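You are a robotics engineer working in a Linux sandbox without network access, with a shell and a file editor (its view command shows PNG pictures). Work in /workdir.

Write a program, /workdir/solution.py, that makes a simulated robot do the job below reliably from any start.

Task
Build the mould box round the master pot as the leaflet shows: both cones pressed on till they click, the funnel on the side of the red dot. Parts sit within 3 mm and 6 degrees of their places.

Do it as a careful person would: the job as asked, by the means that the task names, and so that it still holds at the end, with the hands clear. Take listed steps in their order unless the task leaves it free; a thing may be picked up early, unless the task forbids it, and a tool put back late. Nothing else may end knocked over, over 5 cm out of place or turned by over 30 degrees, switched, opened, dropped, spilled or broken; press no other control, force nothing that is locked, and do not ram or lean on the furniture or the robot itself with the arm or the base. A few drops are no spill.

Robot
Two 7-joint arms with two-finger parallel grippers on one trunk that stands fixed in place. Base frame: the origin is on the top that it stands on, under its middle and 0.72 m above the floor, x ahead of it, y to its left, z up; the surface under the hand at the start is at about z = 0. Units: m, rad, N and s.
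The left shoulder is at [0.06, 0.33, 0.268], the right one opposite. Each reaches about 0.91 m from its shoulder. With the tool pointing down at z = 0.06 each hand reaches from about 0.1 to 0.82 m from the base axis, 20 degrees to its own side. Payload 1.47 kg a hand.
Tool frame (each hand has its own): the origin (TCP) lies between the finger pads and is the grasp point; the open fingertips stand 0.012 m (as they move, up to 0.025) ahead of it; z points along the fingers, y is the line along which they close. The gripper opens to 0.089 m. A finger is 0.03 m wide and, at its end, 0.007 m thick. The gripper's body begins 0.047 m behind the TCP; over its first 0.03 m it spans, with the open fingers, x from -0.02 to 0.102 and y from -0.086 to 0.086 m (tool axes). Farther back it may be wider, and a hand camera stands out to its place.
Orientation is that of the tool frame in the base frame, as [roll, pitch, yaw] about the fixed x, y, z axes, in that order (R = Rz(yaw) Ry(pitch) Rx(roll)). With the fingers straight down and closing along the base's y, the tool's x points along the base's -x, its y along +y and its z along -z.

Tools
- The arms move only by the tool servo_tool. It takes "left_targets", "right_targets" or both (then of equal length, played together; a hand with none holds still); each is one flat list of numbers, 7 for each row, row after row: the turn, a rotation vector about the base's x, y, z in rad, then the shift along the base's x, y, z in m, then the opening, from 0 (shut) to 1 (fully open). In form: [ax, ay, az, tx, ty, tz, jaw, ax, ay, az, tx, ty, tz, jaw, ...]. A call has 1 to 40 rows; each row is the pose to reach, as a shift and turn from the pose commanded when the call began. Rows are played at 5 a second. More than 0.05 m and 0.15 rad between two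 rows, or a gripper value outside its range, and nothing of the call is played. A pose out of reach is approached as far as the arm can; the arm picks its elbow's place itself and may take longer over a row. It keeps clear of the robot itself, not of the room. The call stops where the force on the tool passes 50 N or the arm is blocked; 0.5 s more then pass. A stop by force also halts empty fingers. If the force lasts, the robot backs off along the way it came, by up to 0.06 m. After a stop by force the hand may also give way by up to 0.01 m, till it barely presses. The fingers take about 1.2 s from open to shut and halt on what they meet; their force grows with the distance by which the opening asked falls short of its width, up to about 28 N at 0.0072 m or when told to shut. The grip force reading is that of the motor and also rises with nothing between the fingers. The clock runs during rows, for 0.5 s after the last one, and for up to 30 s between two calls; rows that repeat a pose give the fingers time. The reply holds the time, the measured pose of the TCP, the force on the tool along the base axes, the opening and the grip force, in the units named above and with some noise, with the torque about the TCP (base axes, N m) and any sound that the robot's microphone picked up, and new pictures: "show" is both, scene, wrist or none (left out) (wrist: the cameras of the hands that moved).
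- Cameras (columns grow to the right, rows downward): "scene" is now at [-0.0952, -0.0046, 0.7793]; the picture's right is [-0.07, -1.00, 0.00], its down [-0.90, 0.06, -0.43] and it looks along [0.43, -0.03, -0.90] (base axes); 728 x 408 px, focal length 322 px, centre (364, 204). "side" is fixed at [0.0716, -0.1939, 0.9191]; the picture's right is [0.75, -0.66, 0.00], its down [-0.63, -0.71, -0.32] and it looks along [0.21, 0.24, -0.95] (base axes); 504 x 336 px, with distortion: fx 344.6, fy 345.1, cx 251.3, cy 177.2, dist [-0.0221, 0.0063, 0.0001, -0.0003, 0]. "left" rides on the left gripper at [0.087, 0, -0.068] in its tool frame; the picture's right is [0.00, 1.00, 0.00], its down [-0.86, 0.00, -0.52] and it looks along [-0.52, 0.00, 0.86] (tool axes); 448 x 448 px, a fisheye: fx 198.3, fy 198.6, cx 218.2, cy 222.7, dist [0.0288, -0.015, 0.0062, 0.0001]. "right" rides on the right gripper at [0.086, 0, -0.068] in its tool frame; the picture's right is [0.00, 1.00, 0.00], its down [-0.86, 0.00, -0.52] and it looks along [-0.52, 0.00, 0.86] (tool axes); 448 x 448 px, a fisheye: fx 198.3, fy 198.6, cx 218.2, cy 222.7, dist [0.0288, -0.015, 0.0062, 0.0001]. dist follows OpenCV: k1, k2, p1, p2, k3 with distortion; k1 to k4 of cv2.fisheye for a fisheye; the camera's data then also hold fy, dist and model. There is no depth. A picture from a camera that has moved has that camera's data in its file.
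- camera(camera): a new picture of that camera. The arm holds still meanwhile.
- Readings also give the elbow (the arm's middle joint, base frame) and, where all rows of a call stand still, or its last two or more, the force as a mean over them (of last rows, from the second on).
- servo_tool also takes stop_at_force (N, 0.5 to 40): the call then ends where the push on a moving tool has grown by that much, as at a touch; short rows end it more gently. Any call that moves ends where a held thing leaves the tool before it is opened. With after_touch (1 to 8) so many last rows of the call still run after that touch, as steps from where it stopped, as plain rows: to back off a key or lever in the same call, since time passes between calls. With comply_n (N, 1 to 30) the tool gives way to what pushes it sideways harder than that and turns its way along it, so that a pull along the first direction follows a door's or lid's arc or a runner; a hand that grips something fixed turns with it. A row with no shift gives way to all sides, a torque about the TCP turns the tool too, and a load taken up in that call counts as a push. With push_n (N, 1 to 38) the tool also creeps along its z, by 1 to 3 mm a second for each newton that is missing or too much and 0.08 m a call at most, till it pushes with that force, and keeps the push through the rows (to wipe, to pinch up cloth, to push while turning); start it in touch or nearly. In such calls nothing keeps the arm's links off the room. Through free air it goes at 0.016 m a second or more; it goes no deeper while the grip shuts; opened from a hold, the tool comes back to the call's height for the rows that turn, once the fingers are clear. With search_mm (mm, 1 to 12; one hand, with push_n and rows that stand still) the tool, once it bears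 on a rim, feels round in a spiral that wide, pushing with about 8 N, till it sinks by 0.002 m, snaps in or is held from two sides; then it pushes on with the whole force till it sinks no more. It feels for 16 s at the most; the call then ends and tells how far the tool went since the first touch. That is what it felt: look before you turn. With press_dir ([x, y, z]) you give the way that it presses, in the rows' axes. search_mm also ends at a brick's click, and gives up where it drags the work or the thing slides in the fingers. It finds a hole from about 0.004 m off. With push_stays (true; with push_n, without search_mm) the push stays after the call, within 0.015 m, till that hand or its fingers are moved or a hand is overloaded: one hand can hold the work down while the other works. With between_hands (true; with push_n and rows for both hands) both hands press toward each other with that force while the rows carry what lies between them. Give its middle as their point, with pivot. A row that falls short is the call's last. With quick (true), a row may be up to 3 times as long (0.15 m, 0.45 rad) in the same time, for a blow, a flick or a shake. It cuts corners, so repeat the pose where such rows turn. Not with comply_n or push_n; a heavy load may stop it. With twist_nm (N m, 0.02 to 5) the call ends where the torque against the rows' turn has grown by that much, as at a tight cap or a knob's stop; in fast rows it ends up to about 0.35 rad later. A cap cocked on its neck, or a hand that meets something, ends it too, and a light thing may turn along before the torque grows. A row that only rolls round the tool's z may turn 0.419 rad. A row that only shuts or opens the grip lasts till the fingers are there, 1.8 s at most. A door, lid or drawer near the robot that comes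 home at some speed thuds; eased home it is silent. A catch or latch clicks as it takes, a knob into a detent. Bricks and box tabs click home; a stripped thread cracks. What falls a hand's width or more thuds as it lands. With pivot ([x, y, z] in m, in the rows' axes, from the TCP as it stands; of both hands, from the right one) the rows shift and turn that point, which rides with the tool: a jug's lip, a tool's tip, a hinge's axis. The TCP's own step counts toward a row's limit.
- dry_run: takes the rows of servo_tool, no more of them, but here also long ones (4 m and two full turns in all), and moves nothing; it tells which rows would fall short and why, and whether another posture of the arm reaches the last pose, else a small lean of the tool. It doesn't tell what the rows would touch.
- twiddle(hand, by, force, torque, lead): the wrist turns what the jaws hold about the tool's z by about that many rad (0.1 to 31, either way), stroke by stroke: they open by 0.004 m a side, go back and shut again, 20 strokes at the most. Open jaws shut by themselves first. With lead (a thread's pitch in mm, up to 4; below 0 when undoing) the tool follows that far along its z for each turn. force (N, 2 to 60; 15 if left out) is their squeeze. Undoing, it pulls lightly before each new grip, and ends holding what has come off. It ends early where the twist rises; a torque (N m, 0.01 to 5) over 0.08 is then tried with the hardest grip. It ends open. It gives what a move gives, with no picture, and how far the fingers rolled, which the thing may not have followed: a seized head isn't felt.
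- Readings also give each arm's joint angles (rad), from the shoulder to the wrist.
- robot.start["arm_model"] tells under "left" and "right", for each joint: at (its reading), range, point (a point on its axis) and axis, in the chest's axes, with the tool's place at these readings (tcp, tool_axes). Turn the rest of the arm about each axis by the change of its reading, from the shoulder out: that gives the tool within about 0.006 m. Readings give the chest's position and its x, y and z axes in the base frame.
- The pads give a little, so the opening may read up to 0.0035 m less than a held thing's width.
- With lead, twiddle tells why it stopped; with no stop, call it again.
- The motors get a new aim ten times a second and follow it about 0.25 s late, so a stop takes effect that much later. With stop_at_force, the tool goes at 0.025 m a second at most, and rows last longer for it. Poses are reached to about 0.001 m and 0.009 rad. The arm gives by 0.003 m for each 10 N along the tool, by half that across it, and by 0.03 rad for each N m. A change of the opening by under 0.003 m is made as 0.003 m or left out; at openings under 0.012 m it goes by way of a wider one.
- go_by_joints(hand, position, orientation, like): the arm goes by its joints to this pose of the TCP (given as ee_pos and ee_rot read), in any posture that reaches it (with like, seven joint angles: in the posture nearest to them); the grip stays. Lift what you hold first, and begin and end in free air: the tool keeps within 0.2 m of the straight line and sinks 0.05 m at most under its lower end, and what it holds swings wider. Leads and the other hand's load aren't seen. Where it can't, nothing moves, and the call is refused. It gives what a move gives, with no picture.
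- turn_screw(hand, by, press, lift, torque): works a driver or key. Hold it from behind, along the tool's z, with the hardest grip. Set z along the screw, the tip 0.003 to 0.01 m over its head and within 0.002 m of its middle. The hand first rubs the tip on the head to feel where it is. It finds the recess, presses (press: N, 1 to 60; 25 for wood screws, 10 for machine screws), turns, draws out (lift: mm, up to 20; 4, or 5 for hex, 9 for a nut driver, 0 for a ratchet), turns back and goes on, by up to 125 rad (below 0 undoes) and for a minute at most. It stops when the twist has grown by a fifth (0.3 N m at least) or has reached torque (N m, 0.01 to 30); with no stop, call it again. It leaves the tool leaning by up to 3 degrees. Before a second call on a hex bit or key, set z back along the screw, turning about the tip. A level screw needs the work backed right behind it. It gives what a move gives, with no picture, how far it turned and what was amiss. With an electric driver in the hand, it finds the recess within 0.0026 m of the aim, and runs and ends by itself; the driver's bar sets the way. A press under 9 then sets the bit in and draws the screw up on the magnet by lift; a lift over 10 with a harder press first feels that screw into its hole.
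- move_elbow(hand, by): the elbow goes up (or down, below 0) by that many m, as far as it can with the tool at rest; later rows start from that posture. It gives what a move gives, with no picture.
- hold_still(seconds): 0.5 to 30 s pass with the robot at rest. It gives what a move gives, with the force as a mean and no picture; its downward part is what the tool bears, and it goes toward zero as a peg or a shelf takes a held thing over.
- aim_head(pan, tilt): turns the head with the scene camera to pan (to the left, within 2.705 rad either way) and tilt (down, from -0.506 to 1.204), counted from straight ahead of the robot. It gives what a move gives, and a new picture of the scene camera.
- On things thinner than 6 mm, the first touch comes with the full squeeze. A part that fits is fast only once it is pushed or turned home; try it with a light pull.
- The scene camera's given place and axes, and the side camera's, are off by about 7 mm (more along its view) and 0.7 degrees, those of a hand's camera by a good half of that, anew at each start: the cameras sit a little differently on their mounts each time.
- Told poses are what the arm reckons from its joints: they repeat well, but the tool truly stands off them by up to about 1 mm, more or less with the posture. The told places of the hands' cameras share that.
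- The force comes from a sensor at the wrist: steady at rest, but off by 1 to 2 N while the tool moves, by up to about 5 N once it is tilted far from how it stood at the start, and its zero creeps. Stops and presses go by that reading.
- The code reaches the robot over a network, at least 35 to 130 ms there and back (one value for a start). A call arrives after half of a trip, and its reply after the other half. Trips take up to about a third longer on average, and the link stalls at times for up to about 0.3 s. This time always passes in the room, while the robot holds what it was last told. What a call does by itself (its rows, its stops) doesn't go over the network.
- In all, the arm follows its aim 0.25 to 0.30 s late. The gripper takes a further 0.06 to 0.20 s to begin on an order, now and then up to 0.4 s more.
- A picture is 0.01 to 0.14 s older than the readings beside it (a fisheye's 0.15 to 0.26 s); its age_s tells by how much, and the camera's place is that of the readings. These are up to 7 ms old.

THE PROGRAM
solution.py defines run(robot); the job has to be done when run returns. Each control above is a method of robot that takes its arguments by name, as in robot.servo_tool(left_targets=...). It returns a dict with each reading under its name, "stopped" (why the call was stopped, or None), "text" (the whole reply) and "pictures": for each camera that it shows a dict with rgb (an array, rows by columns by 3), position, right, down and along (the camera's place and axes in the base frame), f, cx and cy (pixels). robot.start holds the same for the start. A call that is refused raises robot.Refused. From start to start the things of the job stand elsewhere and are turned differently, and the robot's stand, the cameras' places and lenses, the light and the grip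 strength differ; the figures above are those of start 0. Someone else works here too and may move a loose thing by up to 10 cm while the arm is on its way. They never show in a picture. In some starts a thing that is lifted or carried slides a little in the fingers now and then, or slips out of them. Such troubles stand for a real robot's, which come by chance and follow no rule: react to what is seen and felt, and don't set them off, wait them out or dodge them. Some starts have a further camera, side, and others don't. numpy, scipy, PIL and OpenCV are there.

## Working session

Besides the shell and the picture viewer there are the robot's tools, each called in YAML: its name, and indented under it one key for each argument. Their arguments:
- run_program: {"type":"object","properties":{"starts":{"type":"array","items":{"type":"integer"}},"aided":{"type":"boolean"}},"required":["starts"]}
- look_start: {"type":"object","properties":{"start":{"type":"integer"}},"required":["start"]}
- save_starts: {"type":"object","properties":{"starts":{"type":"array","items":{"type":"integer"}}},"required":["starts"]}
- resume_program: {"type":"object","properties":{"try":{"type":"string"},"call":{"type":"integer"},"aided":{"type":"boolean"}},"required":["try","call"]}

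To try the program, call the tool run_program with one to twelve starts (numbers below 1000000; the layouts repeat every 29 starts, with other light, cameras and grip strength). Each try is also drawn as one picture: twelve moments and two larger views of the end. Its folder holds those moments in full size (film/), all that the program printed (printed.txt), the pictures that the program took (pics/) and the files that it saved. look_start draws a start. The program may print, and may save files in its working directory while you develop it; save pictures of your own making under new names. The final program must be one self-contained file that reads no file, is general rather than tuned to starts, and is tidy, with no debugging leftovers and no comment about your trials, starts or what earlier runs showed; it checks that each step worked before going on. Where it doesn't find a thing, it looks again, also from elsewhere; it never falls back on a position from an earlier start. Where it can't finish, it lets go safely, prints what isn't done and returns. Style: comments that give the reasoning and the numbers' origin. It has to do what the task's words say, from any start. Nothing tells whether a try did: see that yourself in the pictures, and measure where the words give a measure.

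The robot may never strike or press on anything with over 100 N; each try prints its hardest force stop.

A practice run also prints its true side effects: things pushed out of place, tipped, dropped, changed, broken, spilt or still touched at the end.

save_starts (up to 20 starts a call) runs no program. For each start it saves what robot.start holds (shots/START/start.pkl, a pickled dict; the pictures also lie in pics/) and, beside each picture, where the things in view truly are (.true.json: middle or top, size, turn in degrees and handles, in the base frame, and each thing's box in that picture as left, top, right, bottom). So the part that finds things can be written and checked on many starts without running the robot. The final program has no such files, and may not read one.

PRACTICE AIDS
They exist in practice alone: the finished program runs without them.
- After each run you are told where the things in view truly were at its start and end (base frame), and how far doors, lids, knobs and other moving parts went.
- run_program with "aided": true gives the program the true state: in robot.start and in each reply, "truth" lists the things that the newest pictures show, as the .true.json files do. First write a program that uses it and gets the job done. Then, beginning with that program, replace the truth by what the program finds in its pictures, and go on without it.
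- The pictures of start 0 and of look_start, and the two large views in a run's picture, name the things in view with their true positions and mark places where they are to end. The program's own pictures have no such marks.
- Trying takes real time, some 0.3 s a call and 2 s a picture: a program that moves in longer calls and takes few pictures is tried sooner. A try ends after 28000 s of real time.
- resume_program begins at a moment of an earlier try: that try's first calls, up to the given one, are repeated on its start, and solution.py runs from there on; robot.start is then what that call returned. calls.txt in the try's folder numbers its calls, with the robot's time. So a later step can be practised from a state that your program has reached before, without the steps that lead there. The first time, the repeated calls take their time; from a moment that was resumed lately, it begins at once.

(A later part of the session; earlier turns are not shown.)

```bash
cd /workdir && ls && wc -l src/*.py && cat src/d_hands.py
```

```text
build.sh
exp
pics
runs
shots
solution.py
src
src_v1
src_v2
src_v3
src_v4
src_v5
src_v6
start0
tools
view
   374 src/a_geometry.py
   527 src/b_vision.py
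   242 src/c_arm.py
   154 src/c_bench.py
   580 src/d_hands.py
   430 src/e_job.py
   167 src/z_debug.py
  2474 total


# --------------------------------------------------------------------------- ways to take a part

# Where the pads pinch a part: the point (x, z) between them, the part's axis along which they
# close, and the width there (mm).  First those with which it can be built in, then those that
# only serve to move it aside or to hand it over.
PINCHES = {CONE: ([(0, 10, "y", 15)], []),
           POT: ([(0, 24, "y", 51)], []),
           PIN: ([(0, 50, "y", 20)], [(0, 18, "y", 6.6), (0, 30, "z", 60)]),
           FUNNEL: ([(0, 36, "y", 40)], []),
           BRIDGE: ([(x, 16, "y", 34) for x in (0, 15, -15, 30, -30)],
                    [(x, 16, "y", 34) for x in (45, -45, 56, -56)] + [(x, 16, "z", 16) for x in (20, -20)]),
           LONG_WALL: ([(x, 70, "y", 6) for x in (0, 15, -15, 28, -28, 40, -40, 54, -54)],
                       [(0, 14, "y", 6), (58, 20, "y", 6), (-58, 20, "y", 6), (20, 42, "z", 84), (-20, 42, "z", 84)]),
           SHORT_WALL: ([(x, 64, "y", 6) for x in (0, 12, -12, 26, -26)],
                        [(0, 14, "y", 6), (49, 63, "y", 6), (-49, 63, "y", 6), (28, 42, "z", 84), (-28, 42, "z", 84)])}
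# That point's place on the pads (along their x and back from the tip, mm) and the tilts of the
# tool (degrees, the best first), for a part that stands, or lies and is to be stood up.
STANDING = {CONE: (0, 4, [0, 15]), LONG_WALL: (0, 12, [0, 20, -15, 40, -30, 60]), SHORT_WALL: (0, 10, [0, 20, -15, 40])}
LYING = {CONE: (-10, 6, [-5, 0, 5]), PIN: (-7, 8, [-13, -7, 0, 7]), FUNNEL: (0, 9, [-10, 0, -20, 10]),
         POT: (0, 12, [-20, -10, -28])}
HEADINGS = np.arange(0, 360, 15) * DEG
SPARE = 16 * MM         # the open fingers leave this much more than a part's width
HOVER = 0.06            # from here a hand looks at the part before it goes down to it

Grasp = namedtuple("Grasp", "cost tool width opening")


def lies(pose):
    return abs(pose[2, 2]) < 0.7


def closing_lines(shape, pose, axis, anyhow):
    """The directions along which the fingers may close; a steep one would put a finger underneath."""
    if shape is CONE and anyhow:        # it is about as long as it is thick
        return map(level, HEADINGS)
    if shape.spun and axis == "y":
        lines = [pose[:3, :3] @ level(angle) for angle in HEADINGS]
    else:
        lines = [sign * pose[:3, "xyz".index(axis)] for sign in (1, -1)]
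    return [line for line in lines if abs(line[2]) < (0.85 if not shape.spun else 0.3 if anyhow else 0.2)]


def grasps(shape, pose, floor, anyhow=False):
    """Ways to take a part as it rests; `anyhow` adds those with which it can't be built in."""
    best_pad, from_tip, tilts = (LYING if lies(pose) else STANDING).get(shape, (0, 9, [0, 20, -15, 40, -25, 55]))
    pinches, pads = PINCHES[shape][0], [best_pad]
    if anyhow:
        pinches, best_pad, tilts = pinches + PINCHES[shape][1], 0, [0, 25, -15, 45, -25, 60]
        pads = [0, 4, -4, 8, -8, 12, -12] if shape is CONE else [0, 6, -6, 11, -11]
    for x, z, axis, width in pinches:
        point, width = carry(pose, np.array([x, 0, z]) * MM), width * MM
        for across in closing_lines(shape, pose, axis, anyhow):
            if shape is CONE and anyhow:
                width = np.ptp(carry(pose, shape.ridges[:, 0]) @ across)
            down = unit(across * across[2] - UP)
            square = from_axes(np.cross(across, down), across, down, point)
            for (rank, tilt), pad in itertools.product(enumerate(tilts), pads):
                tool = square @ frame(turn=(0, tilt * DEG, 0)) @ frame((-pad * MM, 0, from_tip * MM - tip_ahead(width)))
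                cost = 0.5 * rank + abs(x) / 25 + abs(pad - best_pad) / 20 + 4 * abs(across[2])
                for spare, extra in ((SPARE, 0), (SPARE / 2, 1.5)):
                    opening = min(width + spare, FULL_OPENING)
                    tips = min(lowest_points(tool, gripper_boxes(gap)[:4]).min() for gap in (width, opening))
                    lift = max(0, floor + 1.5 * MM - tips) / -down[2]
                    if lift < (from_tip - 3 * shape.spun) * MM:     # the pads must pass a round part's middle
                        yield Grasp(cost + extra, backed(tool, lift), width, opening)


def takeovers(shape, giver, width):
    """The grasps, in a part's frame, that keep clear of a gripper that holds it."""
    for grasp in sorted(grasps(shape, np.eye(4), -1), key=lambda grasp: grasp.cost):
        if grasp.opening > grasp.width + 0.9 * SPARE and all(
                gap_between((raised(grasp.tool, back), grasp.opening), (giver, width + 6 * MM)) > 3.5 * MM
                for back in (0, 0.015, 0.03, 0.05)):
            yield grasp


def all_round(pose):
    """A round part's pose at each heading."""
    return [turned(pose, UP * heading, pose[:3, 3]) for heading in HEADINGS]


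# --------------------------------------------------------------------------- getting about

PASSING_ROOM = 0.012    # on the move the arm lags, and strays from its line by some millimetres


class Mover:
    """Both arms, and how they get about among the things of the bench."""

    def __init__(self, robot):
        self.link = Link(robot)
        self.arms = [Arm(self.link, name) for name in ("left", "right")]
        self.bench = Bench()

    def other(self, arm):
        return self.arms[arm is self.arms[0]]

    def is_clear(self, arm, tool, opening, load, things):
        """Whether an arm may pass through a pose."""
        bodies = [(tool, gripper_boxes(opening))] + ([(tool @ load.held, load.shape.box)] if load else [])
        return (all(self.bench.gaps(*body, things).min() >= PASSING_ROOM for body in bodies)
                and self.forearm_has_room(tool, arm.posture(tool, sunk=True)))

    def forearm_has_room(self, tool, posture):
        """Behind a leaning tool, the forearm comes down among the things of the table."""
        if not leans(tool):
            return True
        *_, bend, roll = posture
        forearm = tool @ spot(z=-WRIST_BEHIND, yaw=roll) @ frame((-WRIST_LINK, 0, 0), (0, bend, 0))
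        things = [thing for thing in self.bench.things() if thing[0] is not COLUMN]
        return self.bench.gaps(forearm, FOREARM_BOXES, things).min() >= PASSING_ROOM

    def approach(self, arm, path, tool):
        """Follow a path to above a pose; tells whether the forearm lets the arm go on down to it."""
        arm.follow(path)
        # With the wrist bent backward, a higher elbow would only bring the wrist lower.
        if not self.forearm_has_room(tool, arm.wrist_joints) and arm.wrist_joints[1] > 0:
            trace("ELBOW", arm.reading("elbow"), arm.reading("joint angles"))  #DBG
            self.link.call("move_elbow", hand=arm.name, by=UPPER_ARM)
            trace("   now", arm.reading("elbow"), arm.reading("joint angles"))  #DBG
        if not self.forearm_has_room(tool, arm.wrist_joints): trace("ELBOW no room", arm.reading("joint angles"))  #DBG
        return self.forearm_has_room(tool, arm.wrist_joints)

    def leg(self, arm, start, end, opening, load, things):
        """A clear way between two poses, as low as may be: up, round the shoulder, down; or None.

        At a height of 0.36 m even a hanging wall clears the leaflet, the tallest thing here.
        """
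        lowest = max(start[2, 3], end[2, 3])
        for height in np.arange(lowest, max(lowest, 0.36) + 0.01, 0.025):
            first, last = (raised(pose, height - pose[2, 3]) for pose in (start, end))
            arc = arm.swing(first, last)
            if all(self.is_clear(arm, pose, opening, load, things) for pose in arc):
                # The corners are repeated, as the arm lags and would cut them.
                return [*line(start, first), first, *arc, last, *line(last, end)]
        return None

    def routes(self, arm, start, end, opening, load, things):
        """Clear ways to a pose, the easiest first.

        A wrist that leans while it swings can pass through its straight posture and flip, so
        it may stay upright on the way.  Cramped places are best reached low, from out in front.
        """
        low, high = sorted((start, end), key=lambda pose: pose[2, 3])
        choices = [[]]
        for height in [high[2, 3] + 0.02, 0.2] if load and high[2, 3] < 0.16 else [0.2]:
            front = np.array([0.32, 0.1 * arm.side, height])
            choices += [[shifted(low, front - low[:3, 3])], [tool_pose(front, -0.7 * arm.side)]]
        steep = [upright(pose) for pose in (start, end) if leans(pose)]
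        if steep:
            choices += [steep, steep[:1], steep[1:]][:2 * len(steep) - 1]

        def cost(corners):
            arc = [pose for pair in zip(corners, corners[1:]) for pose in arm.swing(*pair)]
            height = max(corner[2, 3] for corner in corners) if load else 0     # a load may fall
            return max(map(arm.strain, arc[::2])) + 0.03 * len(arc) + 15 * height

        for corners in sorted(([start, *vias, end] for vias in choices), key=cost):
            legs = [self.leg(arm, *pair, opening, load, things) for pair in zip(corners, corners[1:])]
            if all(legs) and all(self.is_clear(arm, via, opening, load, things) for via in corners[1:-1]):
                if load and load.width: trace(f"   route vias {len(corners) - 2} rows {sum(map(len, legs))} top {max(pose[2, 3] for pose in sum(legs, [])):.3f}")  #DBG
                yield sum(legs, [])

    def way_to(self, arm, end, opening, things, *then):
        """A clear path to a pose from which the arm could also follow some further paths, or None."""
        return next((path for path in self.routes(arm, arm.pose, end, opening, arm.load, things)
                     if arm.reaches(path, *then)), None)

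    def park(self, arm):
        if arm.is_near(arm.park):
            return
        if not arm.is_near(arm.ready):
            path = self.way_to(arm, arm.ready, arm.opening, self.bench.things())
            if path:
                arm.follow(path)
            else:
                arm.feel(raised(arm.pose, max(0, 0.33 - arm.pose[2, 3])), 10, 5 * MM)
                if arm.pose[2, 3] < 0.2:
                    raise Trouble(f"the {arm.name} arm has no clear way out")
        trace("park", arm.name, arm.reading("joint angles"))  #DBG
        arm.go_plainly(arm.park)

    def call_up(self, arm):
        """Have an arm ready for work, in a plain posture."""
        if not arm.load and arm.is_wound_up():
            trace("unwind", arm.name, arm.reading("joint angles"))  #DBG
            self.park(arm)
        if arm.is_near(arm.park):
            arm.go_plainly(arm.ready)

    def make_way(self, arm):
        """One arm works at a time."""
        self.park(self.other(arm))
        self.call_up(arm)

    def effort(self, arm, tool):
        """The cost of a pose to an arm: its strain, and a little for the way there."""
        here, there = arm.polar(arm.pose), arm.polar(tool)
        return arm.strain(tool) + 0.2 * abs(here[3] - there[3]) + 1.5 * apart(arm.pose, tool)[0]

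    def go_to_best(self, arms, tools, hover, opening, costs=0):
        """Go to above the best of some tool poses; returns the arm and that pose's index."""
        things = self.bench.things()
        costs = np.add(costs, [self.bench.crowding(tool, opening, things) for tool in tools])
        options = [(self.effort(arm, tool) + costs[k], k, arm) for arm in arms for k, tool in enumerate(tools)]
        for cost, k, arm in sorted(options, key=lambda option: option[0])[:24]:
            if cost < np.inf and self.forearm_has_room(tools[k], arm.posture(tools[k])):
                self.make_way(arm)
                above = raised(tools[k], hover)
                path = self.way_to(arm, above, opening, things, line(above, tools[k]))
                if path:
                    arm.jaw = arm.jaw if arm.load else opening / FULL_OPENING
                    if self.approach(arm, path, tools[k]):
                        return arm, k
        raise Trouble("no clear pose is in reach")

    def go_to_see(self, arms, point, height, ahead, headings):
        """Bring a camera to a height over a point and so far ahead of it; returns the arm.

        Where that is cramped, it may be higher, farther back, or tilted to look straight down.
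        """
        tools, costs = [], []
        for heading, more, back, tilt in itertools.product(headings, (0, 0.04, 0.08), (0, 0.05), (0, 30)):
            tool = tool_pose(point + UP * (height + more) + level(heading) * (ahead - back), heading, tilt * DEG)
            tools.append(tool @ frame(-HAND_CAMERA[:3, 3]))
            costs.append(more * 50 + back * 40 + tilt / 20)
        return self.go_to_best(arms, tools, 0, FULL_OPENING, costs)[0]

    def go_over(self, point, height):
        return self.go_to_see(self.arms, point, height, 0.02, HEADINGS[::2])

    def look(self, arm):
        view = arm.look()
        self.bench.survey(view)
        trace_view(self, view)  #DBG
        return view

    def look_round(self, arms, point, height):
        """Pictures of a point from three sides, or as many as can be reached."""
        views, bearing = [], azimuth(point - arms[0].shoulder)
        for roll, rise in ((1.7, 0), (0, 0.05), (-1.7, 0)):
            with contextlib.suppress(Trouble):
                headings = bearing + roll + np.array([0, 0.3, -0.3])
                views.append(self.go_to_see(arms, point, height + rise, 0.066, headings).look())
        return views


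# --------------------------------------------------------------------------- finding parts

class Finder(Mover):
    """Finds a part and makes sure how it lies."""

    def __init__(self, robot):
        super().__init__(robot)
        self.mirages = []       # places where a close look showed no such part

    def searches(self, shape):
        """Look farther each time: with the scene camera, then with the hands all over the table."""
        yield
        self.bench.tumbled.add(shape)
        for arm in self.arms:
            self.park(arm)
        self.bench.survey(View(self.link.picture("scene")))
        yield
        middle = self.bench.plate[:3, 3]
        for point in [middle, *(np.array([x, middle[1] + y, 0]) for x, side in ((0.17, 1), (0.42, -1))
                                for y in np.array([-0.33, -0.11, 0.11, 0.33]) * side)]:
            with contextlib.suppress(Trouble):
                self.look(self.go_over(point, 0.23))
            yield
        self.mirages = []

    def locate(self, shape):
        """The part of a kind to take next: one that has fallen, else a well known one near the plate."""
        bench = self.bench

        def rank(thing):
            later = thing.grade == SURE if shape in bench.tumbled else thing.grade == GLIMPSED
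            return later, norm(thing.centre - bench.plate[:3, 3])
< truncated lines 307-346 >
...g, views, seats):
        """Find how a thing lies, be it in any way at all, from several pictures."""
        bench, shape, seen = self.bench, thing.shape, {}
        for view in views:
            line_of_sight = unit(thing.centre - view.eye)
            near = [blob for blob in bench.blobs(view, shape)
                    if norm(np.cross(blob - view.eye, line_of_sight)).min() < 0.6 * shape.radius + 0.015]
            if near:
                seen[view] = np.vstack(near)
        likely = [*seats, *bench.free_slots(shape), *([thing.pose] if thing.grade == FITTED else [])]
        likely = [pose for pose in likely if norm(carry(pose, colour_centre(shape)) - thing.centre) < 0.08]
        if len(seen) > 1:
            fit = identify_tumbled(list(seen), list(seen.values()), shape, likely, bench.round_about(shape))
            trace_fit("tumbled", fit)  #DBG
            thing.pose, thing.grade = (fit.pose, SURE) if fit.merit > POOR_FIT else (thing.pose, GLIMPSED)
        elif thing.grade == FITTED:     # in a cramped place, the view from above has to do
            thing.grade = SURE
        if thing.grade < SURE:
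            self.mirages.append(thing.centre)
            bench.loose.remove(thing)
            raise Trouble("it could not be made out")
        bench.loose = [other for other in bench.loose if other.shape is not shape or other.grade > GLIMPSED
                       or norm(other.centre - thing.centre) > shape.radius]
        bench.tumbled.discard(shape)


# --------------------------------------------------------------------------- taking and carrying

MEETING = np.array([0.33, 0, 0.24])     # where the hands meet: clear of trunk, box and leaflet


class Hands(Finder):
    """Takes parts, carries them, and puts them down."""

    def __init__(self, robot):
        super().__init__(robot)
        self.failed = []        # the tool poses of grasps that came to nothing
        self.handled = None     # the shape that the fingers have been at in this attempt

    def room_for(self, grasp, thing):
        """The crowding of a grasp, with the fingers open and shut.  One that has failed twice is given up."""
        bench = self.bench
        failures = sum((apart(grasp.tool, tool) < (0.006, 0.2)).all() for tool in self.failed)
        cost = bench.crowding(grasp.tool, grasp.opening, bench.things()) if failures < 2 else np.inf
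        if cost < np.inf and bench.crowding(grasp.tool, grasp.width, bench.things(without=thing)) == np.inf:
            return np.inf
        return cost + 2 * failures

    def options(self, thing, goals, anyhow):
        """(cost, arm, grasp, the tool's pose at a goal), the best first.  Without goals, a hand-over follows."""
        bench, others = self.bench, self.bench.things(without=thing)
        picks = [(grasp.cost + room + self.effort(arm, grasp.tool), arm, grasp)
                 for grasp in grasps(thing.shape, thing.pose, bench.floor_under(thing.centre), anyhow)
                 for room in [self.room_for(grasp, thing)] if room < np.inf for arm in self.arms]
        picks.sort(key=lambda pick: pick[0])
        trace(f"   {len(picks)} picks")  #DBG
        if not goals:
            return ((cost, arm, grasp, None) for cost, arm, grasp in picks[:200]
                    if any(takeovers(thing.shape, inverse(thing.pose) @ grasp.tool, grasp.width)))
        options, rooms = [], {}
        for (cost, arm, grasp), goal in itertools.product(picks[:80], goals):
            place = goal @ inverse(thing.pose) @ grasp.tool
            key = arm, np.round(place, 3).tobytes()
            if key not in rooms:        # from below, the camera would not see the seat
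                rooms[key] = np.inf if place[2, 0] < -0.5 else bench.crowding(place, grasp.width + SPARE, others)
                rooms[key] += arm.strain(place) if rooms[key] < np.inf else 0
            if rooms[key] < np.inf:
                options.append((cost + rooms[key] + 0.1 * apart(grasp.tool, place)[1], arm, grasp, place))
        return sorted(options, key=lambda option: option[0])

    def plan(self, thing, goals, anyhow):
        """The best way to take a thing: the arm, the grasp, and the path to above it; or None.

        The robot is asked about the whole errand, as the way to one pose decides the posture
        in which the arm goes on to the next.
        """
        things, others = self.bench.things(), self.bench.things(without=thing)
        refused = []
        for _, arm, grasp, place in self.options(thing, goals, anyhow):
            ends = [tool for tool in (grasp.tool, place) if tool is not None]
            if (any(other is arm and (apart(pose, tool) < (0.015, 0.25)).all()
                    for other, pose in refused for tool in ends)
                    or not all(self.forearm_has_room(tool, arm.posture(tool)) for tool in ends)):
                continue
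            self.make_way(arm)
            above = backed(grasp.tool, HOVER)
            dip = line(above, grasp.tool), line(grasp.tool, raised(above, 0.04))
            free = all(self.bench.crowding(backed(grasp.tool, back), grasp.opening, things) < np.inf
                       for back in (0.01, 0.025, HOVER))
            path = free and self.way_to(arm, above, grasp.opening, things, *dip)
            if path and (place is None or any(
                    arm.reaches(path, *dip, onward, line(onward[-1], place))
                    for onward in self.routes(arm, dip[1][-1], raised(place, HOVER), grasp.width,
                                              Load(thing.shape, inverse(grasp.tool) @ thing.pose, 0), others))):
                trace(f"plan {arm.name} pick {show(grasp.tool)} open {grasp.opening * 1000:.0f} place {show(place)} refused {len(refused)}")  #DBG
                return arm, grasp, path
            refused.append((arm, place if path else grasp.tool))
            if len(refused) > 60:
                break
        trace(f"no plan: refused {len(refused)}")  #DBG
        return None

    def take(self, thing, goals, anyhow=False):
        """Pick a thing up in a way that suits one of the goal poses; returns the arm, or None if there is none."""
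        plan = self.plan(thing, goals, anyhow)
        if not plan:
            return None
        arm, grasp, path = plan
        arm.jaw = grasp.opening / FULL_OPENING
        if not self.approach(arm, path, grasp.tool):
            self.failed.append(grasp.tool)
            raise Trouble("the forearm has no room")
        tool = self.refine(arm, thing) @ grasp.tool
        self.failed.append(tool)
        thing.grade, self.handled = GLIMPSED, thing.shape       # a grasp that fails may move it
        arm.move(backed(tool, HOVER))
        self.close_on(arm, thing, grasp._replace(tool=tool), backed(tool, 3 * MM))
        self.failed.pop()
        arm.move(backed(arm.pose, 0.04), 0.015)
        return arm

    def refine(self, arm, thing):
        """Measure a thing from just above its grasp; returns the correction of its pose."""
        view, shape, before = arm.look(), thing.shape, thing.pose
        if shape in WALLS:      # in the rack it may lean a little
            freedom = dict(shift=(0.003, 0.003, 0.001 if lies(before) else 0.0003), turn=(0.02, 0.003, 0.02),
                           axes=before[:3, :3])
        else:
            freedom = dict(shift=(0.003, 0.003, 0), turn=(0, 0, 0.01))
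        fit = fit_free([view], shape, before, reaches=[7, 4, 3, 2 if shape in WALLS else 3],
                       others=self.bench.things(without=thing), **freedom)
        trace_fit("found", fit)  #DBG
        if fit.merit < FAIR_FIT or fit.count < 12:
            thing.grade = GLIMPSED
        thing.pose = fit.pose
        self.bench.survey(view)
        if thing.grade < SURE or thing not in self.bench.loose or apart(fit.pose, before)[1] > 1:
            raise Trouble("it is not as it was")
        return fit.pose @ inverse(before)

    def close_on(self, arm, thing, grasp, near):
        """Feel the way to a grasp, by way of a pose near it, and shut the fingers on the thing.

        The force reading is off by up to 2 N on the move, so 3 N is the lightest sure touch.
        """
        if not arm.feel(near, 4, 5 * MM):
            arm.settle(near)
            arm.feel(grasp.tool, 3)
        if apart(arm.pose, grasp.tool)[0] > 3 * MM:     # any shorter, and the pads only nip a small part
            raise Trouble("the fingers touched something on the way to it")
        arm.grip(0)
        trace(f"gripped {arm.opening * 1000:.1f} of {grasp.width * 1000:.0f}; off {np.round((arm.pose - grasp.tool)[:3, 3] * 1000, 1)} F {arm.reading('force')}")  #DBG
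        # The pads give by up to 3.5 mm, and a cone that is taken askew turns straight.
        least = (15 * MM if thing.shape is CONE else grasp.width) - 4.5 * MM
        if not least < arm.opening < grasp.width + 2.5 * MM:
            arm.grip(grasp.opening)
            raise Trouble("the fingers did not close on it")
        held = inverse(arm.pose) @ thing.pose
        held[1, 3] -= carry(inverse(arm.pose), grasp.tool[:3, 3])[1]      # the fingers centre what they take
        arm.load = Load(thing.shape, held, arm.opening)
        self.bench.loose = [other for other in self.bench.loose if other is not thing]

    def bring(self, arm, goals, hover):
        """Carry the load to above the best of its goal poses, which is returned."""
        tools = [goal @ inverse(arm.load.held) for goal in goals]
        return goals[self.go_to_best([arm], tools, hover, min(arm.opening + SPARE, FULL_OPENING))[1]]

    def let_go(self, arm, pose):
        """Leave the load at a pose and rise from it; returns it as a loose thing."""
        thing, arm.load = Loose(arm.load.shape, pose), None
        self.bench.loose.append(thing)
        arm.grip(arm.opening + SPARE)
        arm.move(backed(arm.pose, 0.025), 0.01)
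        arm.move(raised(arm.pose, HOVER - 0.025))
        return thing

    def put_down(self, arm, goals):
        """Set the load down gently at one of some poses."""
        goal = self.bring(arm, goals, 0.02)
        arm.feel(raised(goal @ inverse(arm.load.held), -2 * MM), 2, 2 * MM)
        trace("put down", np.round((arm.pose @ arm.load.held - goal)[:3, 3] * 1000, 1))  #DBG
        self.let_go(arm, goal)
        self.look(arm)

    def free_spot(self, shape, pose, without=None):
        """A part's pose, at each heading, where the table has the most room and both arms reach well."""
        bench, centre = self.bench, carry(pose, colour_centre(shape))
        points = np.vstack([carry(place, other.skin[::3]) for other, place in bench.things(without)])
        spots = grid_on((0, bench.plate[1, 3], 0), level(0), level(np.pi / 2), ((0.16, 0.5), (-0.38, 0.1)), 0.02)
        spots = spots[norm(spots - centre) > 0.03]
        room = np.minimum(cKDTree(points[:, :2]).query(spots[:, :2])[0], shape.radius + 0.06)
        target = spots[(room - 0.1 * norm(spots - (0.33, 0, 0))).argmax()]
        pose = shifted(pose, target - (*centre[:2], carry(pose, shape.ridges[:, 0])[:, 2].min()))
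        return [turned(pose, UP * heading, target) for heading in HEADINGS]

    def move_aside(self, thing):
        """Put a thing that can't be taken properly where, and turned so, that it can."""
        poses = self.free_spot(thing.shape, thing.pose, thing)
        others = self.bench.things(without=thing)
        costs = [min((grasp.cost + self.bench.crowding(grasp.tool, grasp.opening, others)
                      + min(arm.strain(grasp.tool) for arm in self.arms)
                      for grasp in grasps(thing.shape, pose, 0) if grasp.tool[:3, 0] @ pose[:3, 2] > -0.7),
                     default=0) for pose in poses]
        goals = [pose for pose, cost in zip(poses, costs) if cost <= min(costs) + 1]
        arm = self.take(thing, goals, anyhow=True)
        if arm:
            self.put_down(arm, goals)
        return bool(arm)

    def meetings(self, giver, goals):
        """(the giver's pose, the part's pose, the taker's grasp in the part's frame), the best first."""
        taker, (shape, held, width), things = self.other(giver), giver.load, self.bench.things()
        takes = []
        for grasp in itertools.islice(takeovers(shape, inverse(held), width), 12):
            takes.append((grasp.cost + min(taker.strain(goal @ grasp.tool)
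                                           + self.bench.crowding(goal @ grasp.tool, grasp.opening, things)
                                           for goal in goals), grasp))
        options = []
        for heading, tilt, roll in itertools.product(HEADINGS, (0, 45, 90), (0, 45, -45, 90, -90)):
            giving = tool_pose(MEETING, heading, tilt * DEG) @ frame(turn=(roll * DEG, 0, 0))
            strain = giver.strain(giving)
            if (strain > 2 or giving[1, 2] * giver.side > 0.1
                    or not self.is_clear(giver, giving, width, giver.load, things)):
                continue
            for cost, grasp in takes:       # each hand comes from its own side, and not from below
                taking = giving @ held @ grasp.tool
                if taking[1, 2] * taker.side < 0.1 and taking[2, 2] < 0.2:
                    cost += strain + taker.strain(taking) + giving[2, 2] + taking[2, 2]
                    options.append((cost, giving, giving @ held, grasp))
        return [option[1:] for option in sorted(options, key=lambda option: option[0]) if option[0] < np.inf]

    def hand_over(self, giver, goals):
        """Pass the load to the other hand, which takes it the right way up; returns that arm."""
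        taker, shape, things = self.other(giver), giver.load.shape, self.bench.things()
        for giving, pose, grasp in self.meetings(giver, goals)[:24]:
            path = self.way_to(giver, giving, giver.opening, things)
            if not path:
                continue
            giver.follow(path)
            self.call_up(taker)
            before = pose @ raised(grasp.tool, 0.08)
            path = self.way_to(taker, before, grasp.opening, [*things, (shape, pose)], line(before, pose @ grasp.tool))
            if path:
                break
        else:
            raise Trouble("the hands can't meet")
        trace("meeting", show(giving), show(pose @ grasp.tool))  #DBG
        taker.jaw = grasp.opening / FULL_OPENING
        taker.follow(path)
        fit = fit_free([giver.look(), taker.look()], shape, pose, 0.003, 0.05, [10, 6, 4, 3])
        trace_fit("handed", fit)  #DBG
        pose = fit.pose if fit.merit > FAIR_FIT and apart(fit.pose, pose)[1] < 1 else pose
        taker.move(pose @ raised(grasp.tool, 0.05))
        self.close_on(taker, Loose(shape, pose), grasp._replace(tool=pose @ grasp.tool),
                      pose @ raised(grasp.tool, 3 * MM))
        giver.load = None
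        giver.grip(giver.opening + SPARE)
        giver.move(giver.pose @ spot(z=-0.05), 0.01)
        giver.move(giver.pose @ spot(z=-0.05))
        return taker
```

```bash
cd /workdir && cat src/e_job.py
```

```text
# --------------------------------------------------------------------------- the job

GROOVE_FLOOR = 4 * MM
BRIDGE_SEAT = 72 * MM       # groove floor + the short walls' notches (76) - the bridge's feet (8)

# A step of the leaflet: the part, its poses in the plate's frame (any one will do), and the
# height above them at which it would first touch if it missed its seat.
Step = namedtuple("Step", "name shape seats entry")


def either_way(pose):
    return [pose, pose @ spot(yaw=np.pi)]


STEPS = [Step("the first cone", CONE, all_round(PEGS[0]), 8 * MM),
         Step("the second cone", CONE, all_round(PEGS[1]), 8 * MM),
         Step("the pot", POT, all_round(spot(z=PLATE_TOP)), 11 * MM),
         Step("the first long wall", LONG_WALL, either_way(spot(0, 44 * MM, GROOVE_FLOOR)), 12 * MM),
         Step("the second long wall", LONG_WALL, either_way(spot(0, -44 * MM, GROOVE_FLOOR)), 12 * MM),
         Step("the first short wall", SHORT_WALL, either_way(spot(53 * MM, 0, GROOVE_FLOOR, np.pi / 2)), 84 * MM),
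         Step("the second short wall", SHORT_WALL, either_way(spot(-53 * MM, 0, GROOVE_FLOOR, np.pi / 2)), 84 * MM),
         Step("the bridge", BRIDGE, [spot(z=BRIDGE_SEAT)], 16 * MM),
         Step("the weight pin", PIN, all_round(spot(z=PLATE_TOP + POT.high[2])), 32 * MM),
         Step("the funnel", FUNNEL, all_round(spot(36 * MM, 0, BRIDGE_SEAT + 12 * MM)), 12 * MM)]
PLATE_DOUBT = [0.001] * 3 + [0.003, 0.003, 0.006]       # how far off the arm may place it
MOVES_A_STEP = 12       # looking again, moving aside and trying anew all count

# Where a part that has caught on an edge is tried next, in mm along and across the pads.  Along
# them a part can slide or turn, and the camera sees that least well.
PECKS = np.array([(0, 0), (-1.5, 0), (1.5, 0), (0, 1.2), (0, -1.2), (-3, 0), (3, 0), (0, 2.4), (0, -2.4)]) * MM
SEATED = 4 * MM         # a part that has come this near to its depth is in; a cone clicks from here


class Misfit(Trouble):
    """The load is not held as it should be, or does not enter its seat."""


def is_at(shape, pose, seat):
    """Within the task's 3 mm and 5 of its 6 degrees; a part that has missed its seat is much farther off.

    Alone in its groove a wall can lean by 3 degrees, till the walls across it hold it upright.
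    So for a wall it is enough that both ends of its foot are in place.
    """
    marks = [shape.middle, *([shape.box[0] * (1, 0, 0)] if shape in WALLS else [])]
    offset = min(norm(carry(pose, points) - carry(seat, points)).max() for points in marks)
    turn = norm(pose[:3, 2] - seat[:3, 2]) if shape.spun else apart(pose, seat)[1]
    return offset < 3 * MM and turn < 5 * DEG


def fit_seated(views, shape, seat, others, may_lean):
    """The fit of a part that should be in its seat; a wall that may lean does so about its foot."""
    def leaning(lean):
        return Fit(views, lambda x: [(shape, seat @ frame(x[:3], x[3:] + (lean, 0, 0)))],
                   [0.001, 0.001, 0.001, 0.04, 0.01, 0.01], [4, 3, 2], others)

    if may_lean and shape in WALLS:
        return max(map(leaning, np.array([0, 2.5, -2.5]) * DEG), key=lambda found: found.merit)
    return fit_free(views, shape, seat, 0.0005, 0.005, [4, 3, 2], others)


class Builder(Hands):
    """The steps of the leaflet."""

    def overviews(self):
        """Pictures of the whole table: from the head as it is, from the head aimed anew, from the hands."""
        yield View(self.link.picture("scene"))
        for pan in (0.0, 0.4):
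            yield View(self.link.call("aim_head", pan=pan, tilt=1.1)["pictures"]["scene"])
        for arm in self.arms:
            self.go_to_best([arm], [tool_pose((0.26, 0.1 * arm.side, 0.34), 0)], 0, FULL_OPENING)
            yield arm.look()

    def prepare(self):
        """Map the table and calibrate the hands' cameras."""
        bench = self.bench
        for arm in self.arms:
            # Nothing is known yet, so the hand first comes up and in toward its shoulder.
            drawn_in = arm.shoulder + 0.35 * level(arm.polar(arm.pose)[1]) + UP * 0.09
            risen = raised(arm.pose, drawn_in[2] - arm.pose[2, 3])
            arm.follow(line(arm.pose, risen) + line(risen, shifted(risen, drawn_in - risen[:3, 3])))
            arm.go_plainly(arm.park)
        for overview in self.overviews():
            plate = find_plate(overview)
            rack = None if plate is None else find_rack(overview, plate)
            if rack is not None:
                bench.plate, bench.rack, bench.leaflet = plate, rack, find_leaflet(overview, plate)
                if bench.leaflet is not None:
                    break
        if bench.rack is None:
            raise Trouble("the plate and the rack of walls were not found")
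        trace("scene", show(bench.plate), show(bench.rack), show(bench.leaflet))  #DBG
        bench.loose = [Loose(shape, bench.rack @ slot, SURE) for shape, slot in RACK_SLOTS]
        views, plates = zip(*(self.calibrate(arm) for arm in self.arms))
        views, plate = sum(views, []), between(*plates, 0.5)
        # The overview is off by up to 2 cm; the plate, now measured, tells by how much.
        shift = frame(plate[:3, 3] - bench.plate[:3, 3])
        overview.pose, bench.plate, bench.rack = shift @ overview.pose, plate, shift @ bench.rack
        if bench.leaflet is not None:
            bench.leaflet = shift @ bench.leaflet
        self.measure_rack(views)
        for view in (overview, *views):
            bench.survey(view)
        trace_view(self, view)  #DBG

    def calibrate(self, arm):
        """Find the camera's true mount from three sides of the plate; returns the views and the plate.

        The mount is told to about 5 mm and half a degree, the plate is known to 2 cm so far.
        """
        for height in (0.19, 0.22):
            views = self.look_round([arm], self.bench.plate[:3, 3], height)
            guess = next((plate for plate in map(find_plate, views) if plate is not None), self.bench.plate)
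            fit = Fit(views, lambda x: [(PLATE, guess @ spot(x[0], x[1], 0, x[2]))],
                      [0.02, 0.02, 0.1, 0.005, 0.005, 0.008, 0.008, 0.008, 0.008], [14, 10, 6, 4, 3, 2, 2],
                      [(BOSS, guess)], lambda x: HAND_CAMERA @ frame(x[3:6], x[6:]))
            trace(f"calibrated {arm.name} {len(views)}", show(fit.pose), np.round(fit.x * 1000, 1), f"{fit.merit:.2f}")  #DBG
            if len(views) > 1 and fit.merit > GOOD_FIT:
                arm.mount = fit.lens(fit.x)
                return views, fit.pose
        raise Trouble(f"the {arm.name} hand's camera does not make out the plate")

    def measure_rack(self, views):
        """Place the rack by its four walls, in the pictures that were taken of the plate."""
        bench = self.bench

        def rack(x):
            return bench.rack @ spot(x[0], x[1], 0, x[2])

        fit = Fit(views, lambda x: [(shape, rack(x) @ slot) for shape, slot in RACK_SLOTS],
                  [0.01, 0.01, 0.05], [10, 7, 4, 3, 2], [(RACK, bench.rack)])
        bench.rack = rack(fit.x)
        bench.loose = [Loose(shape, bench.rack @ slot, SURE) for shape, slot in RACK_SLOTS]
        trace("rack", show(bench.rack), f"{fit.merit:.2f}")  #DBG

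    def measure_load(self, arm, view):
        """The fit of the held part.

        One picture hardly tells a slide up or down from a shift sideways, so a slide is only
        believed where it is too large for an error of the grasp, yet within the pads' length.
        """
        shape, tool = arm.load.shape, arm.pose
        guess, axes = tool @ arm.load.held, tool[:3, :3]
        middle = carry(guess, shape.middle)

        def layout(x):
            return [(shape, shifted(turned(guess, axes @ x[3:6], middle), axes @ x[:3] - UP * x[6]))]

        # A wall is seen edge on, which hardly shows a turn between the pads: none is assumed.
        depth, pitch = (0.0002, 0.01) if shape.spun else (0.0015, 0.002 if shape in WALLS else 0.03)
        fit = Fit([view], layout, [0.0005, 0.001, depth / 4, 0.004, pitch, 0.01, 0.008], [14, 9, 6, 4, 3])
        if 3 * MM < abs(fit.x[6]) < 25 * MM and fit.merit > POOR_FIT:
            trace_fit("SLID", fit)  #DBG
            arm.load = arm.load._replace(held=inverse(tool) @ fit.pose)
            return fit
        return Fit([view], layout, [0.003, 0.001, depth, 0.004, pitch, 0.01, 1e-6], [8, 6, 4, 3])

    def sight(self, arm, goal):
        """One picture of the load and the box: the tool pose that puts the load at a goal."""
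        bench, view = self.bench, arm.look()
        load = self.measure_load(arm, view)
        trace_fit("held", load)  #DBG
        if load.merit < (POOR_FIT if arm.load.shape.spun else FAIR_FIT):
            raise Misfit("it has shifted in the fingers")
        # Walls that may still lean are no use for finding the box; they only count as cover.
        parts, braced = bench.on_plate(), bench.braced
        box = [(PLATE, np.eye(4)), *(part for part in parts if braced and not part[0].spun)]
        others = [(shape, bench.plate @ seat) for shape, seat in parts if shape.spun or not braced]
        plate = Fit([view], lambda x: [(part, bench.plate @ frame(x[:3], x[3:]) @ seat) for part, seat in box],
                    PLATE_DOUBT, [4, 3, 2], [*others, (arm.load.shape, load.pose)])
        trace_fit("plate", plate)  #DBG
        return plate.pose @ inverse(bench.plate) @ goal @ inverse(load.pose) @ arm.pose

    def lower(self, arm, aim, entry):
        """Feel the way down to a tool pose, from just above the first touch."""
        # The arm stops 0.3 s late, which at the usual pace is 4.5 mm, or 15 N more.  That would turn
        # a slender part between the pads, so those creep past the rim of their hole.
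        if arm.load.shape in (PIN, FUNNEL) and arm.feel(raised(aim, entry - 4 * MM), 5, 0.5 * MM):
            return
        for force in (3, 10):       # a wall's groove is tight and may need the firmer push
            if arm.pose[2, 3] > aim[2, 3] + SEATED:
                arm.feel(raised(aim, -6 * MM), force)
                trace(f"DEPTH {NAMES[arm.load.shape]} {force} N {np.round((arm.pose - aim)[:3, 3] * 1000, 1)}")  #DBG

    def insert(self, arm, goals, entry, pecks=PECKS):
        """Let the load down into a seat, trying round about where it catches; returns the seat."""
        goal = self.bring(arm, goals, entry + 16 * MM)
        arm.feel(raised(self.sight(arm, goal), entry + 4 * MM), 3, 5 * MM)
        for along, across in pecks:
            tool = self.sight(arm, goal)
            aim = shifted(tool, along * np.cross(tool[:3, 1], UP) + across * tool[:3, 1])
            arm.settle(raised(aim, entry + 3 * MM))
            self.lower(arm, aim, entry)
            height = arm.pose[2, 3] - aim[2, 3]
            if height <= SEATED:
                return goal
            trace(f"CAUGHT {NAMES[arm.load.shape]} {np.round((arm.pose - tool)[:3, 3] * 1000, 1)}")  #DBG
            arm.move(raised(arm.pose, max(entry - height, 0) + 4 * MM), 0.01)
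            if height > entry + 5 * MM:
                raise Misfit("it hangs lower than it seems to")
        raise Misfit("it would not go in")

    def regrip(self, arm, planned):
        """Stand a wall on the table and loosen the fingers: it settles level, at a known height."""
        arm.feel(backed(arm.pose, 0.03), 15, 5 * MM)
        shape, _, width = arm.load
        goal = self.bring(arm, self.free_spot(shape, np.eye(4)), 0.03)
        arm.feel(raised(goal @ inverse(planned), -2 * MM), 8)
        trace("regrip", np.round((arm.pose - goal @ inverse(planned))[:3, 3] * 1000, 1))  #DBG
        thing, arm.load = Loose(shape, arm.pose @ planned), None
        self.bench.loose.append(thing)
        arm.grip(width + 4 * MM)
        thing.pose[2, 3] = 0
        tool = thing.pose @ inverse(planned)
        self.close_on(arm, thing, Grasp(0, tool, width, width + SPARE), raised(tool, MM))
        arm.move(backed(arm.pose, 0.03), 0.015)

    def build_in(self, arm, goals, entry):
        """Insert the load.  A wall that won't go in soon has most likely turned in the fingers."""
        planned = arm.load.held
        for _ in range(2 * (arm.load.shape in WALLS)):
            try:
                return self.insert(arm, goals, entry, PECKS[:5])
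            except Misfit:
                trace("TROUBLE misfit", __import__("sys").exc_info()[1])  #DBG
                self.regrip(arm, planned)
        return self.insert(arm, goals, entry)

    def press_home(self, arm):
        """Push harder till the click.  A push fit takes 30 N at most; the arm gives 0.3 mm a newton."""
        for force in (15, 20, 28):
            if not self.link.clicked:
                arm.play(line(arm.pose, raised(arm.pose, -force * 0.5 * MM), 2 * MM), stop_at_force=force)
                trace("press", force, self.link.clicked, arm.reading("force"))  #DBG
        if not self.link.clicked:
            raise Trouble("it did not click")

    def leave_in(self, arm, seat):
        """Let go of the load in its seat, and see that it has stayed there; returns it."""
        thing = self.let_go(arm, seat)
        views = [arm.look()]
        if thing.shape in WALLS:        # seen edge on, a wall with one end up on the rim looks seated
            with contextlib.suppress(Trouble):
                aside = [shifted(arm.pose, side * 0.06 * seat[:3, 1] + UP * more)
                         for more in (0, 0.03) for side in (1, -1)]
                views.append(self.go_to_best([arm], aside, 0, arm.opening)[0].look())
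        fit = fit_seated(views, thing.shape, seat, self.bench.things(without=thing), may_lean=True)
        trace_fit("seated", fit)  #DBG
        trace("   foot", np.round((carry(inverse(seat) @ fit.pose, thing.shape.box[0] * (1, 0, 0)) - thing.shape.box[0] * (1, 0, 0)).ravel() * 1000, 1), len(views))  #DBG
        if fit.merit < FAIR_FIT or not is_at(thing.shape, fit.pose, seat):
            raise Trouble("it is not seen in its place")
        thing.grade = SURE
        return thing

    def fetch(self, thing, goals):
        """The arm that holds a thing ready for a goal, or None if it had to be put elsewhere first."""
        shape = thing.shape
        if shape is CONE and lies(thing.pose):
            # The gripper can't get level so near the plate.  Set down on the boss and leaning
            # by about 20 degrees, the cone rights itself.
            top = self.bench.plate @ spot(z=BOSS_TOP)
            goals = [top @ resting(CONE, lean, heading) for heading in HEADINGS for lean in (16, 20, 24)]
            arm = self.take(thing, goals)
            if arm:
                return self.put_down(arm, goals)
        else:
            arm = self.take(thing, goals)
            if arm:
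                return arm
        usual = shape is CONE or shape not in WALLS and off_rest(shape, thing.pose) < 25
        giver = None if usual else self.take(thing, [], anyhow=True)
        if giver:
            taker = self.hand_over(giver, goals)
            # Which end of the bridge has the funnel's hole only shows well from above.
            return self.put_down(taker, self.free_spot(shape, np.eye(4))) if shape is BRIDGE else taker
        if not self.move_aside(thing):
            thing.grade, self.failed = GLIMPSED, []     # for want of others, the same grasps get a new try
            self.clear_round(thing)
        return None

    def clear_round(self, thing):
        """Move away the nearest of the kit's parts that may keep the fingers from a thing."""
        def gap(other):
            return norm(other.centre - thing.centre) - other.shape.radius - thing.shape.radius

        others = [other for other in self.bench.loose
                  if other is not thing and other.shape not in (HOLDER, *WALLS) and gap(other) < 0.06]
        if not others or not self.move_aside(self.examine(min(others, key=gap), [])):
            raise Trouble("no way to take it was found")

    def advance(self, number):
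        """Do the next thing that a step needs, as things are now."""
        bench, step = self.bench, STEPS[number]
        goals = [bench.plate @ seat for seat in step.seats]

        def is_home():
            return (any(is_at(step.shape, thing.pose, goal) for goal in goals)
                    and (step.shape is not CONE or self.link.clicked))

        self.handled = None
        thing = self.examine(self.locate(step.shape), goals[:2])
        buried = any(later > number and shape is not step.shape for later, (shape, _) in bench.built.items())
        if buried and not is_home():
            raise Trouble("it is out of place under later parts")
        arm = None if is_home() else self.fetch(thing, goals)
        if arm:
            seat = self.build_in(arm, goals, step.entry)
            if step.shape is CONE:
                self.press_home(arm)
            thing = self.leave_in(arm, seat)
        if thing in bench.loose and thing.grade == SURE and is_home():
            bench.loose.remove(thing)
            bench.built[number] = step.shape, step.seats[0]
            bench.tumbled.discard(step.shape)
            self.link.clicked = False

    def recover(self):
        """Empty the hands, lift them clear, and look at what has happened.

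        A part that has slipped is first looked for right below the hand.
        """
        bench = self.bench
        if self.handled:
            bench.tumbled.add(self.handled)
        for arm in sorted(self.arms, key=lambda arm: bool(arm.load)):
            load, arm.load = arm.load, None
            if load and arm.opening > 3 * MM:
                arm.load = load._replace(width=arm.opening)
                self.set_aside(arm)
            elif load:
                below = arm.pose[:3, 3] * (1, 1, 0)
                bench.loose.append(Loose(load.shape, shifted(resting(load.shape, RESTS[load.shape][0], 0), below)))
                arm.feel(backed(arm.pose, max(0.02, 0.16 - arm.pose[2, 3])), 8, 5 * MM)
                self.look(arm)
            elif not arm.is_near(arm.park):
                arm.feel(backed(arm.pose, np.clip(0.14 - arm.pose[2, 3], 0, HOVER)), 8, 5 * MM)
                self.look(arm)

    def set_aside(self, arm):
        """Put the load away: a wall into the rack, anything else on the table."""
        shape, held, _ = arm.load
        arm.feel(backed(arm.pose, 0.04), 15, 5 * MM)
        slots = [pose for slot in self.bench.free_slots(shape) for pose in either_way(slot)]
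        if slots:
            with contextlib.suppress(Trouble):
                self.leave_in(arm, self.insert(arm, slots, 12 * MM))
        if arm.load:        # with the tilt of the tool that comes nearest to a way in which it rests
            poses = [tool_pose((0, 0, 0), 0, tilt * DEG) @ held for tilt in sorted(range(-30, 61, 5), key=abs)]
            self.put_down(arm, self.free_spot(shape, min(poses, key=lambda pose: round(off_rest(shape, pose)))))

    @property
    def missing(self):
        return [number for number in range(len(STEPS)) if number not in self.bench.built]

    def complete(self, number):
        """Work at a step till its part is seen in its seat, or an earlier one is found out of its own."""
        step, problem = STEPS[number], "its part did not stay in its seat"
        trace("=====", step.name)  #DBG
        self.failed, self.mirages = [], []
        for _ in range(MOVES_A_STEP):
            try:
                if any(arm.load for arm in self.arms):
                    self.recover()
                self.advance(number)
            except MISHAPS as trouble:
                problem = trouble
                trace("TROUBLE", trouble if isinstance(trouble, Trouble) else __import__("traceback").format_exc())  #DBG
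                with contextlib.suppress(*MISHAPS):
                    self.recover()
                    if isinstance(trouble, Misfit):     # the fault may lie with what it should go into
                        self.review()
            if self.missing[:1] != [number]:
                checkpoint(self, f"built{number + 1}")  #DBG
                return
        raise Trouble(f"{step.name}: {problem}")

    def review(self):
        """See the box from three sides; any part that has left its seat counts as loose again."""
        bench = self.bench
        views = self.look_round(self.arms, bench.plate[:3, 3], 0.23)
        things = [(PLATE, np.eye(4)), *bench.built.values()]
        plate = Fit(views, lambda x: [(part, bench.plate @ frame(x[:3], x[3:]) @ seat) for part, seat in things],
                    PLATE_DOUBT, [4, 3, 2]).pose
        for number, (shape, seat) in list(bench.built.items()):
            if views and shape not in (CONE, POT):      # these get boxed in, and are hardly seen
                others = [(other, plate @ place) for other, place in things if place is not seat]
                fit = fit_seated(views, shape, plate @ seat, others, may_lean=not bench.braced)
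                trace_fit("final", fit)  #DBG
                if fit.merit < POOR_FIT or not is_at(shape, fit.pose, plate @ seat):
                    trace("TROUBLE review:", STEPS[number].name)  #DBG
                    del bench.built[number]
                    bench.loose.append(Loose(shape, fit.pose))
                    bench.tumbled.add(shape)

    def catch_up(self):
        """Do the first step that is missing, till none is; it may take going back a few times."""
        for _ in range(len(STEPS) + 6):
            if self.missing:
                self.complete(self.missing[0])

    def withdraw(self):
        """Leave the hands empty and out of the way, whatever has happened."""
        for arm in sorted(self.arms, key=lambda arm: bool(arm.load)):
            with contextlib.suppress(*MISHAPS):
                if arm.load:
                    self.recover()
            with contextlib.suppress(*MISHAPS):
                if arm.load:        # at worst it is set down on whatever lies below
                    arm.feel(raised(arm.pose, -arm.pose[2, 3]), 2, 5 * MM)
                    self.let_go(arm, arm.pose @ arm.load.held)
            with contextlib.suppress(*MISHAPS):
                self.park(arm)


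def run(robot):
    """Build the box, look it over, mend what is amiss, and leave the hands clear."""
    builder = Builder(robot)
    try:
        builder.prepare()
        checkpoint(builder, "prepared")  #DBG
        builder.catch_up()
        builder.review()
        builder.catch_up()
    except MISHAPS as trouble:
        print(f"Stopped at {trouble}.")
    finally:
        builder.withdraw()
    missing = [STEPS[number].name for number in builder.missing]
    print(f"Not in place: {', '.join(missing)}." if missing else "The mould box is built.")
```

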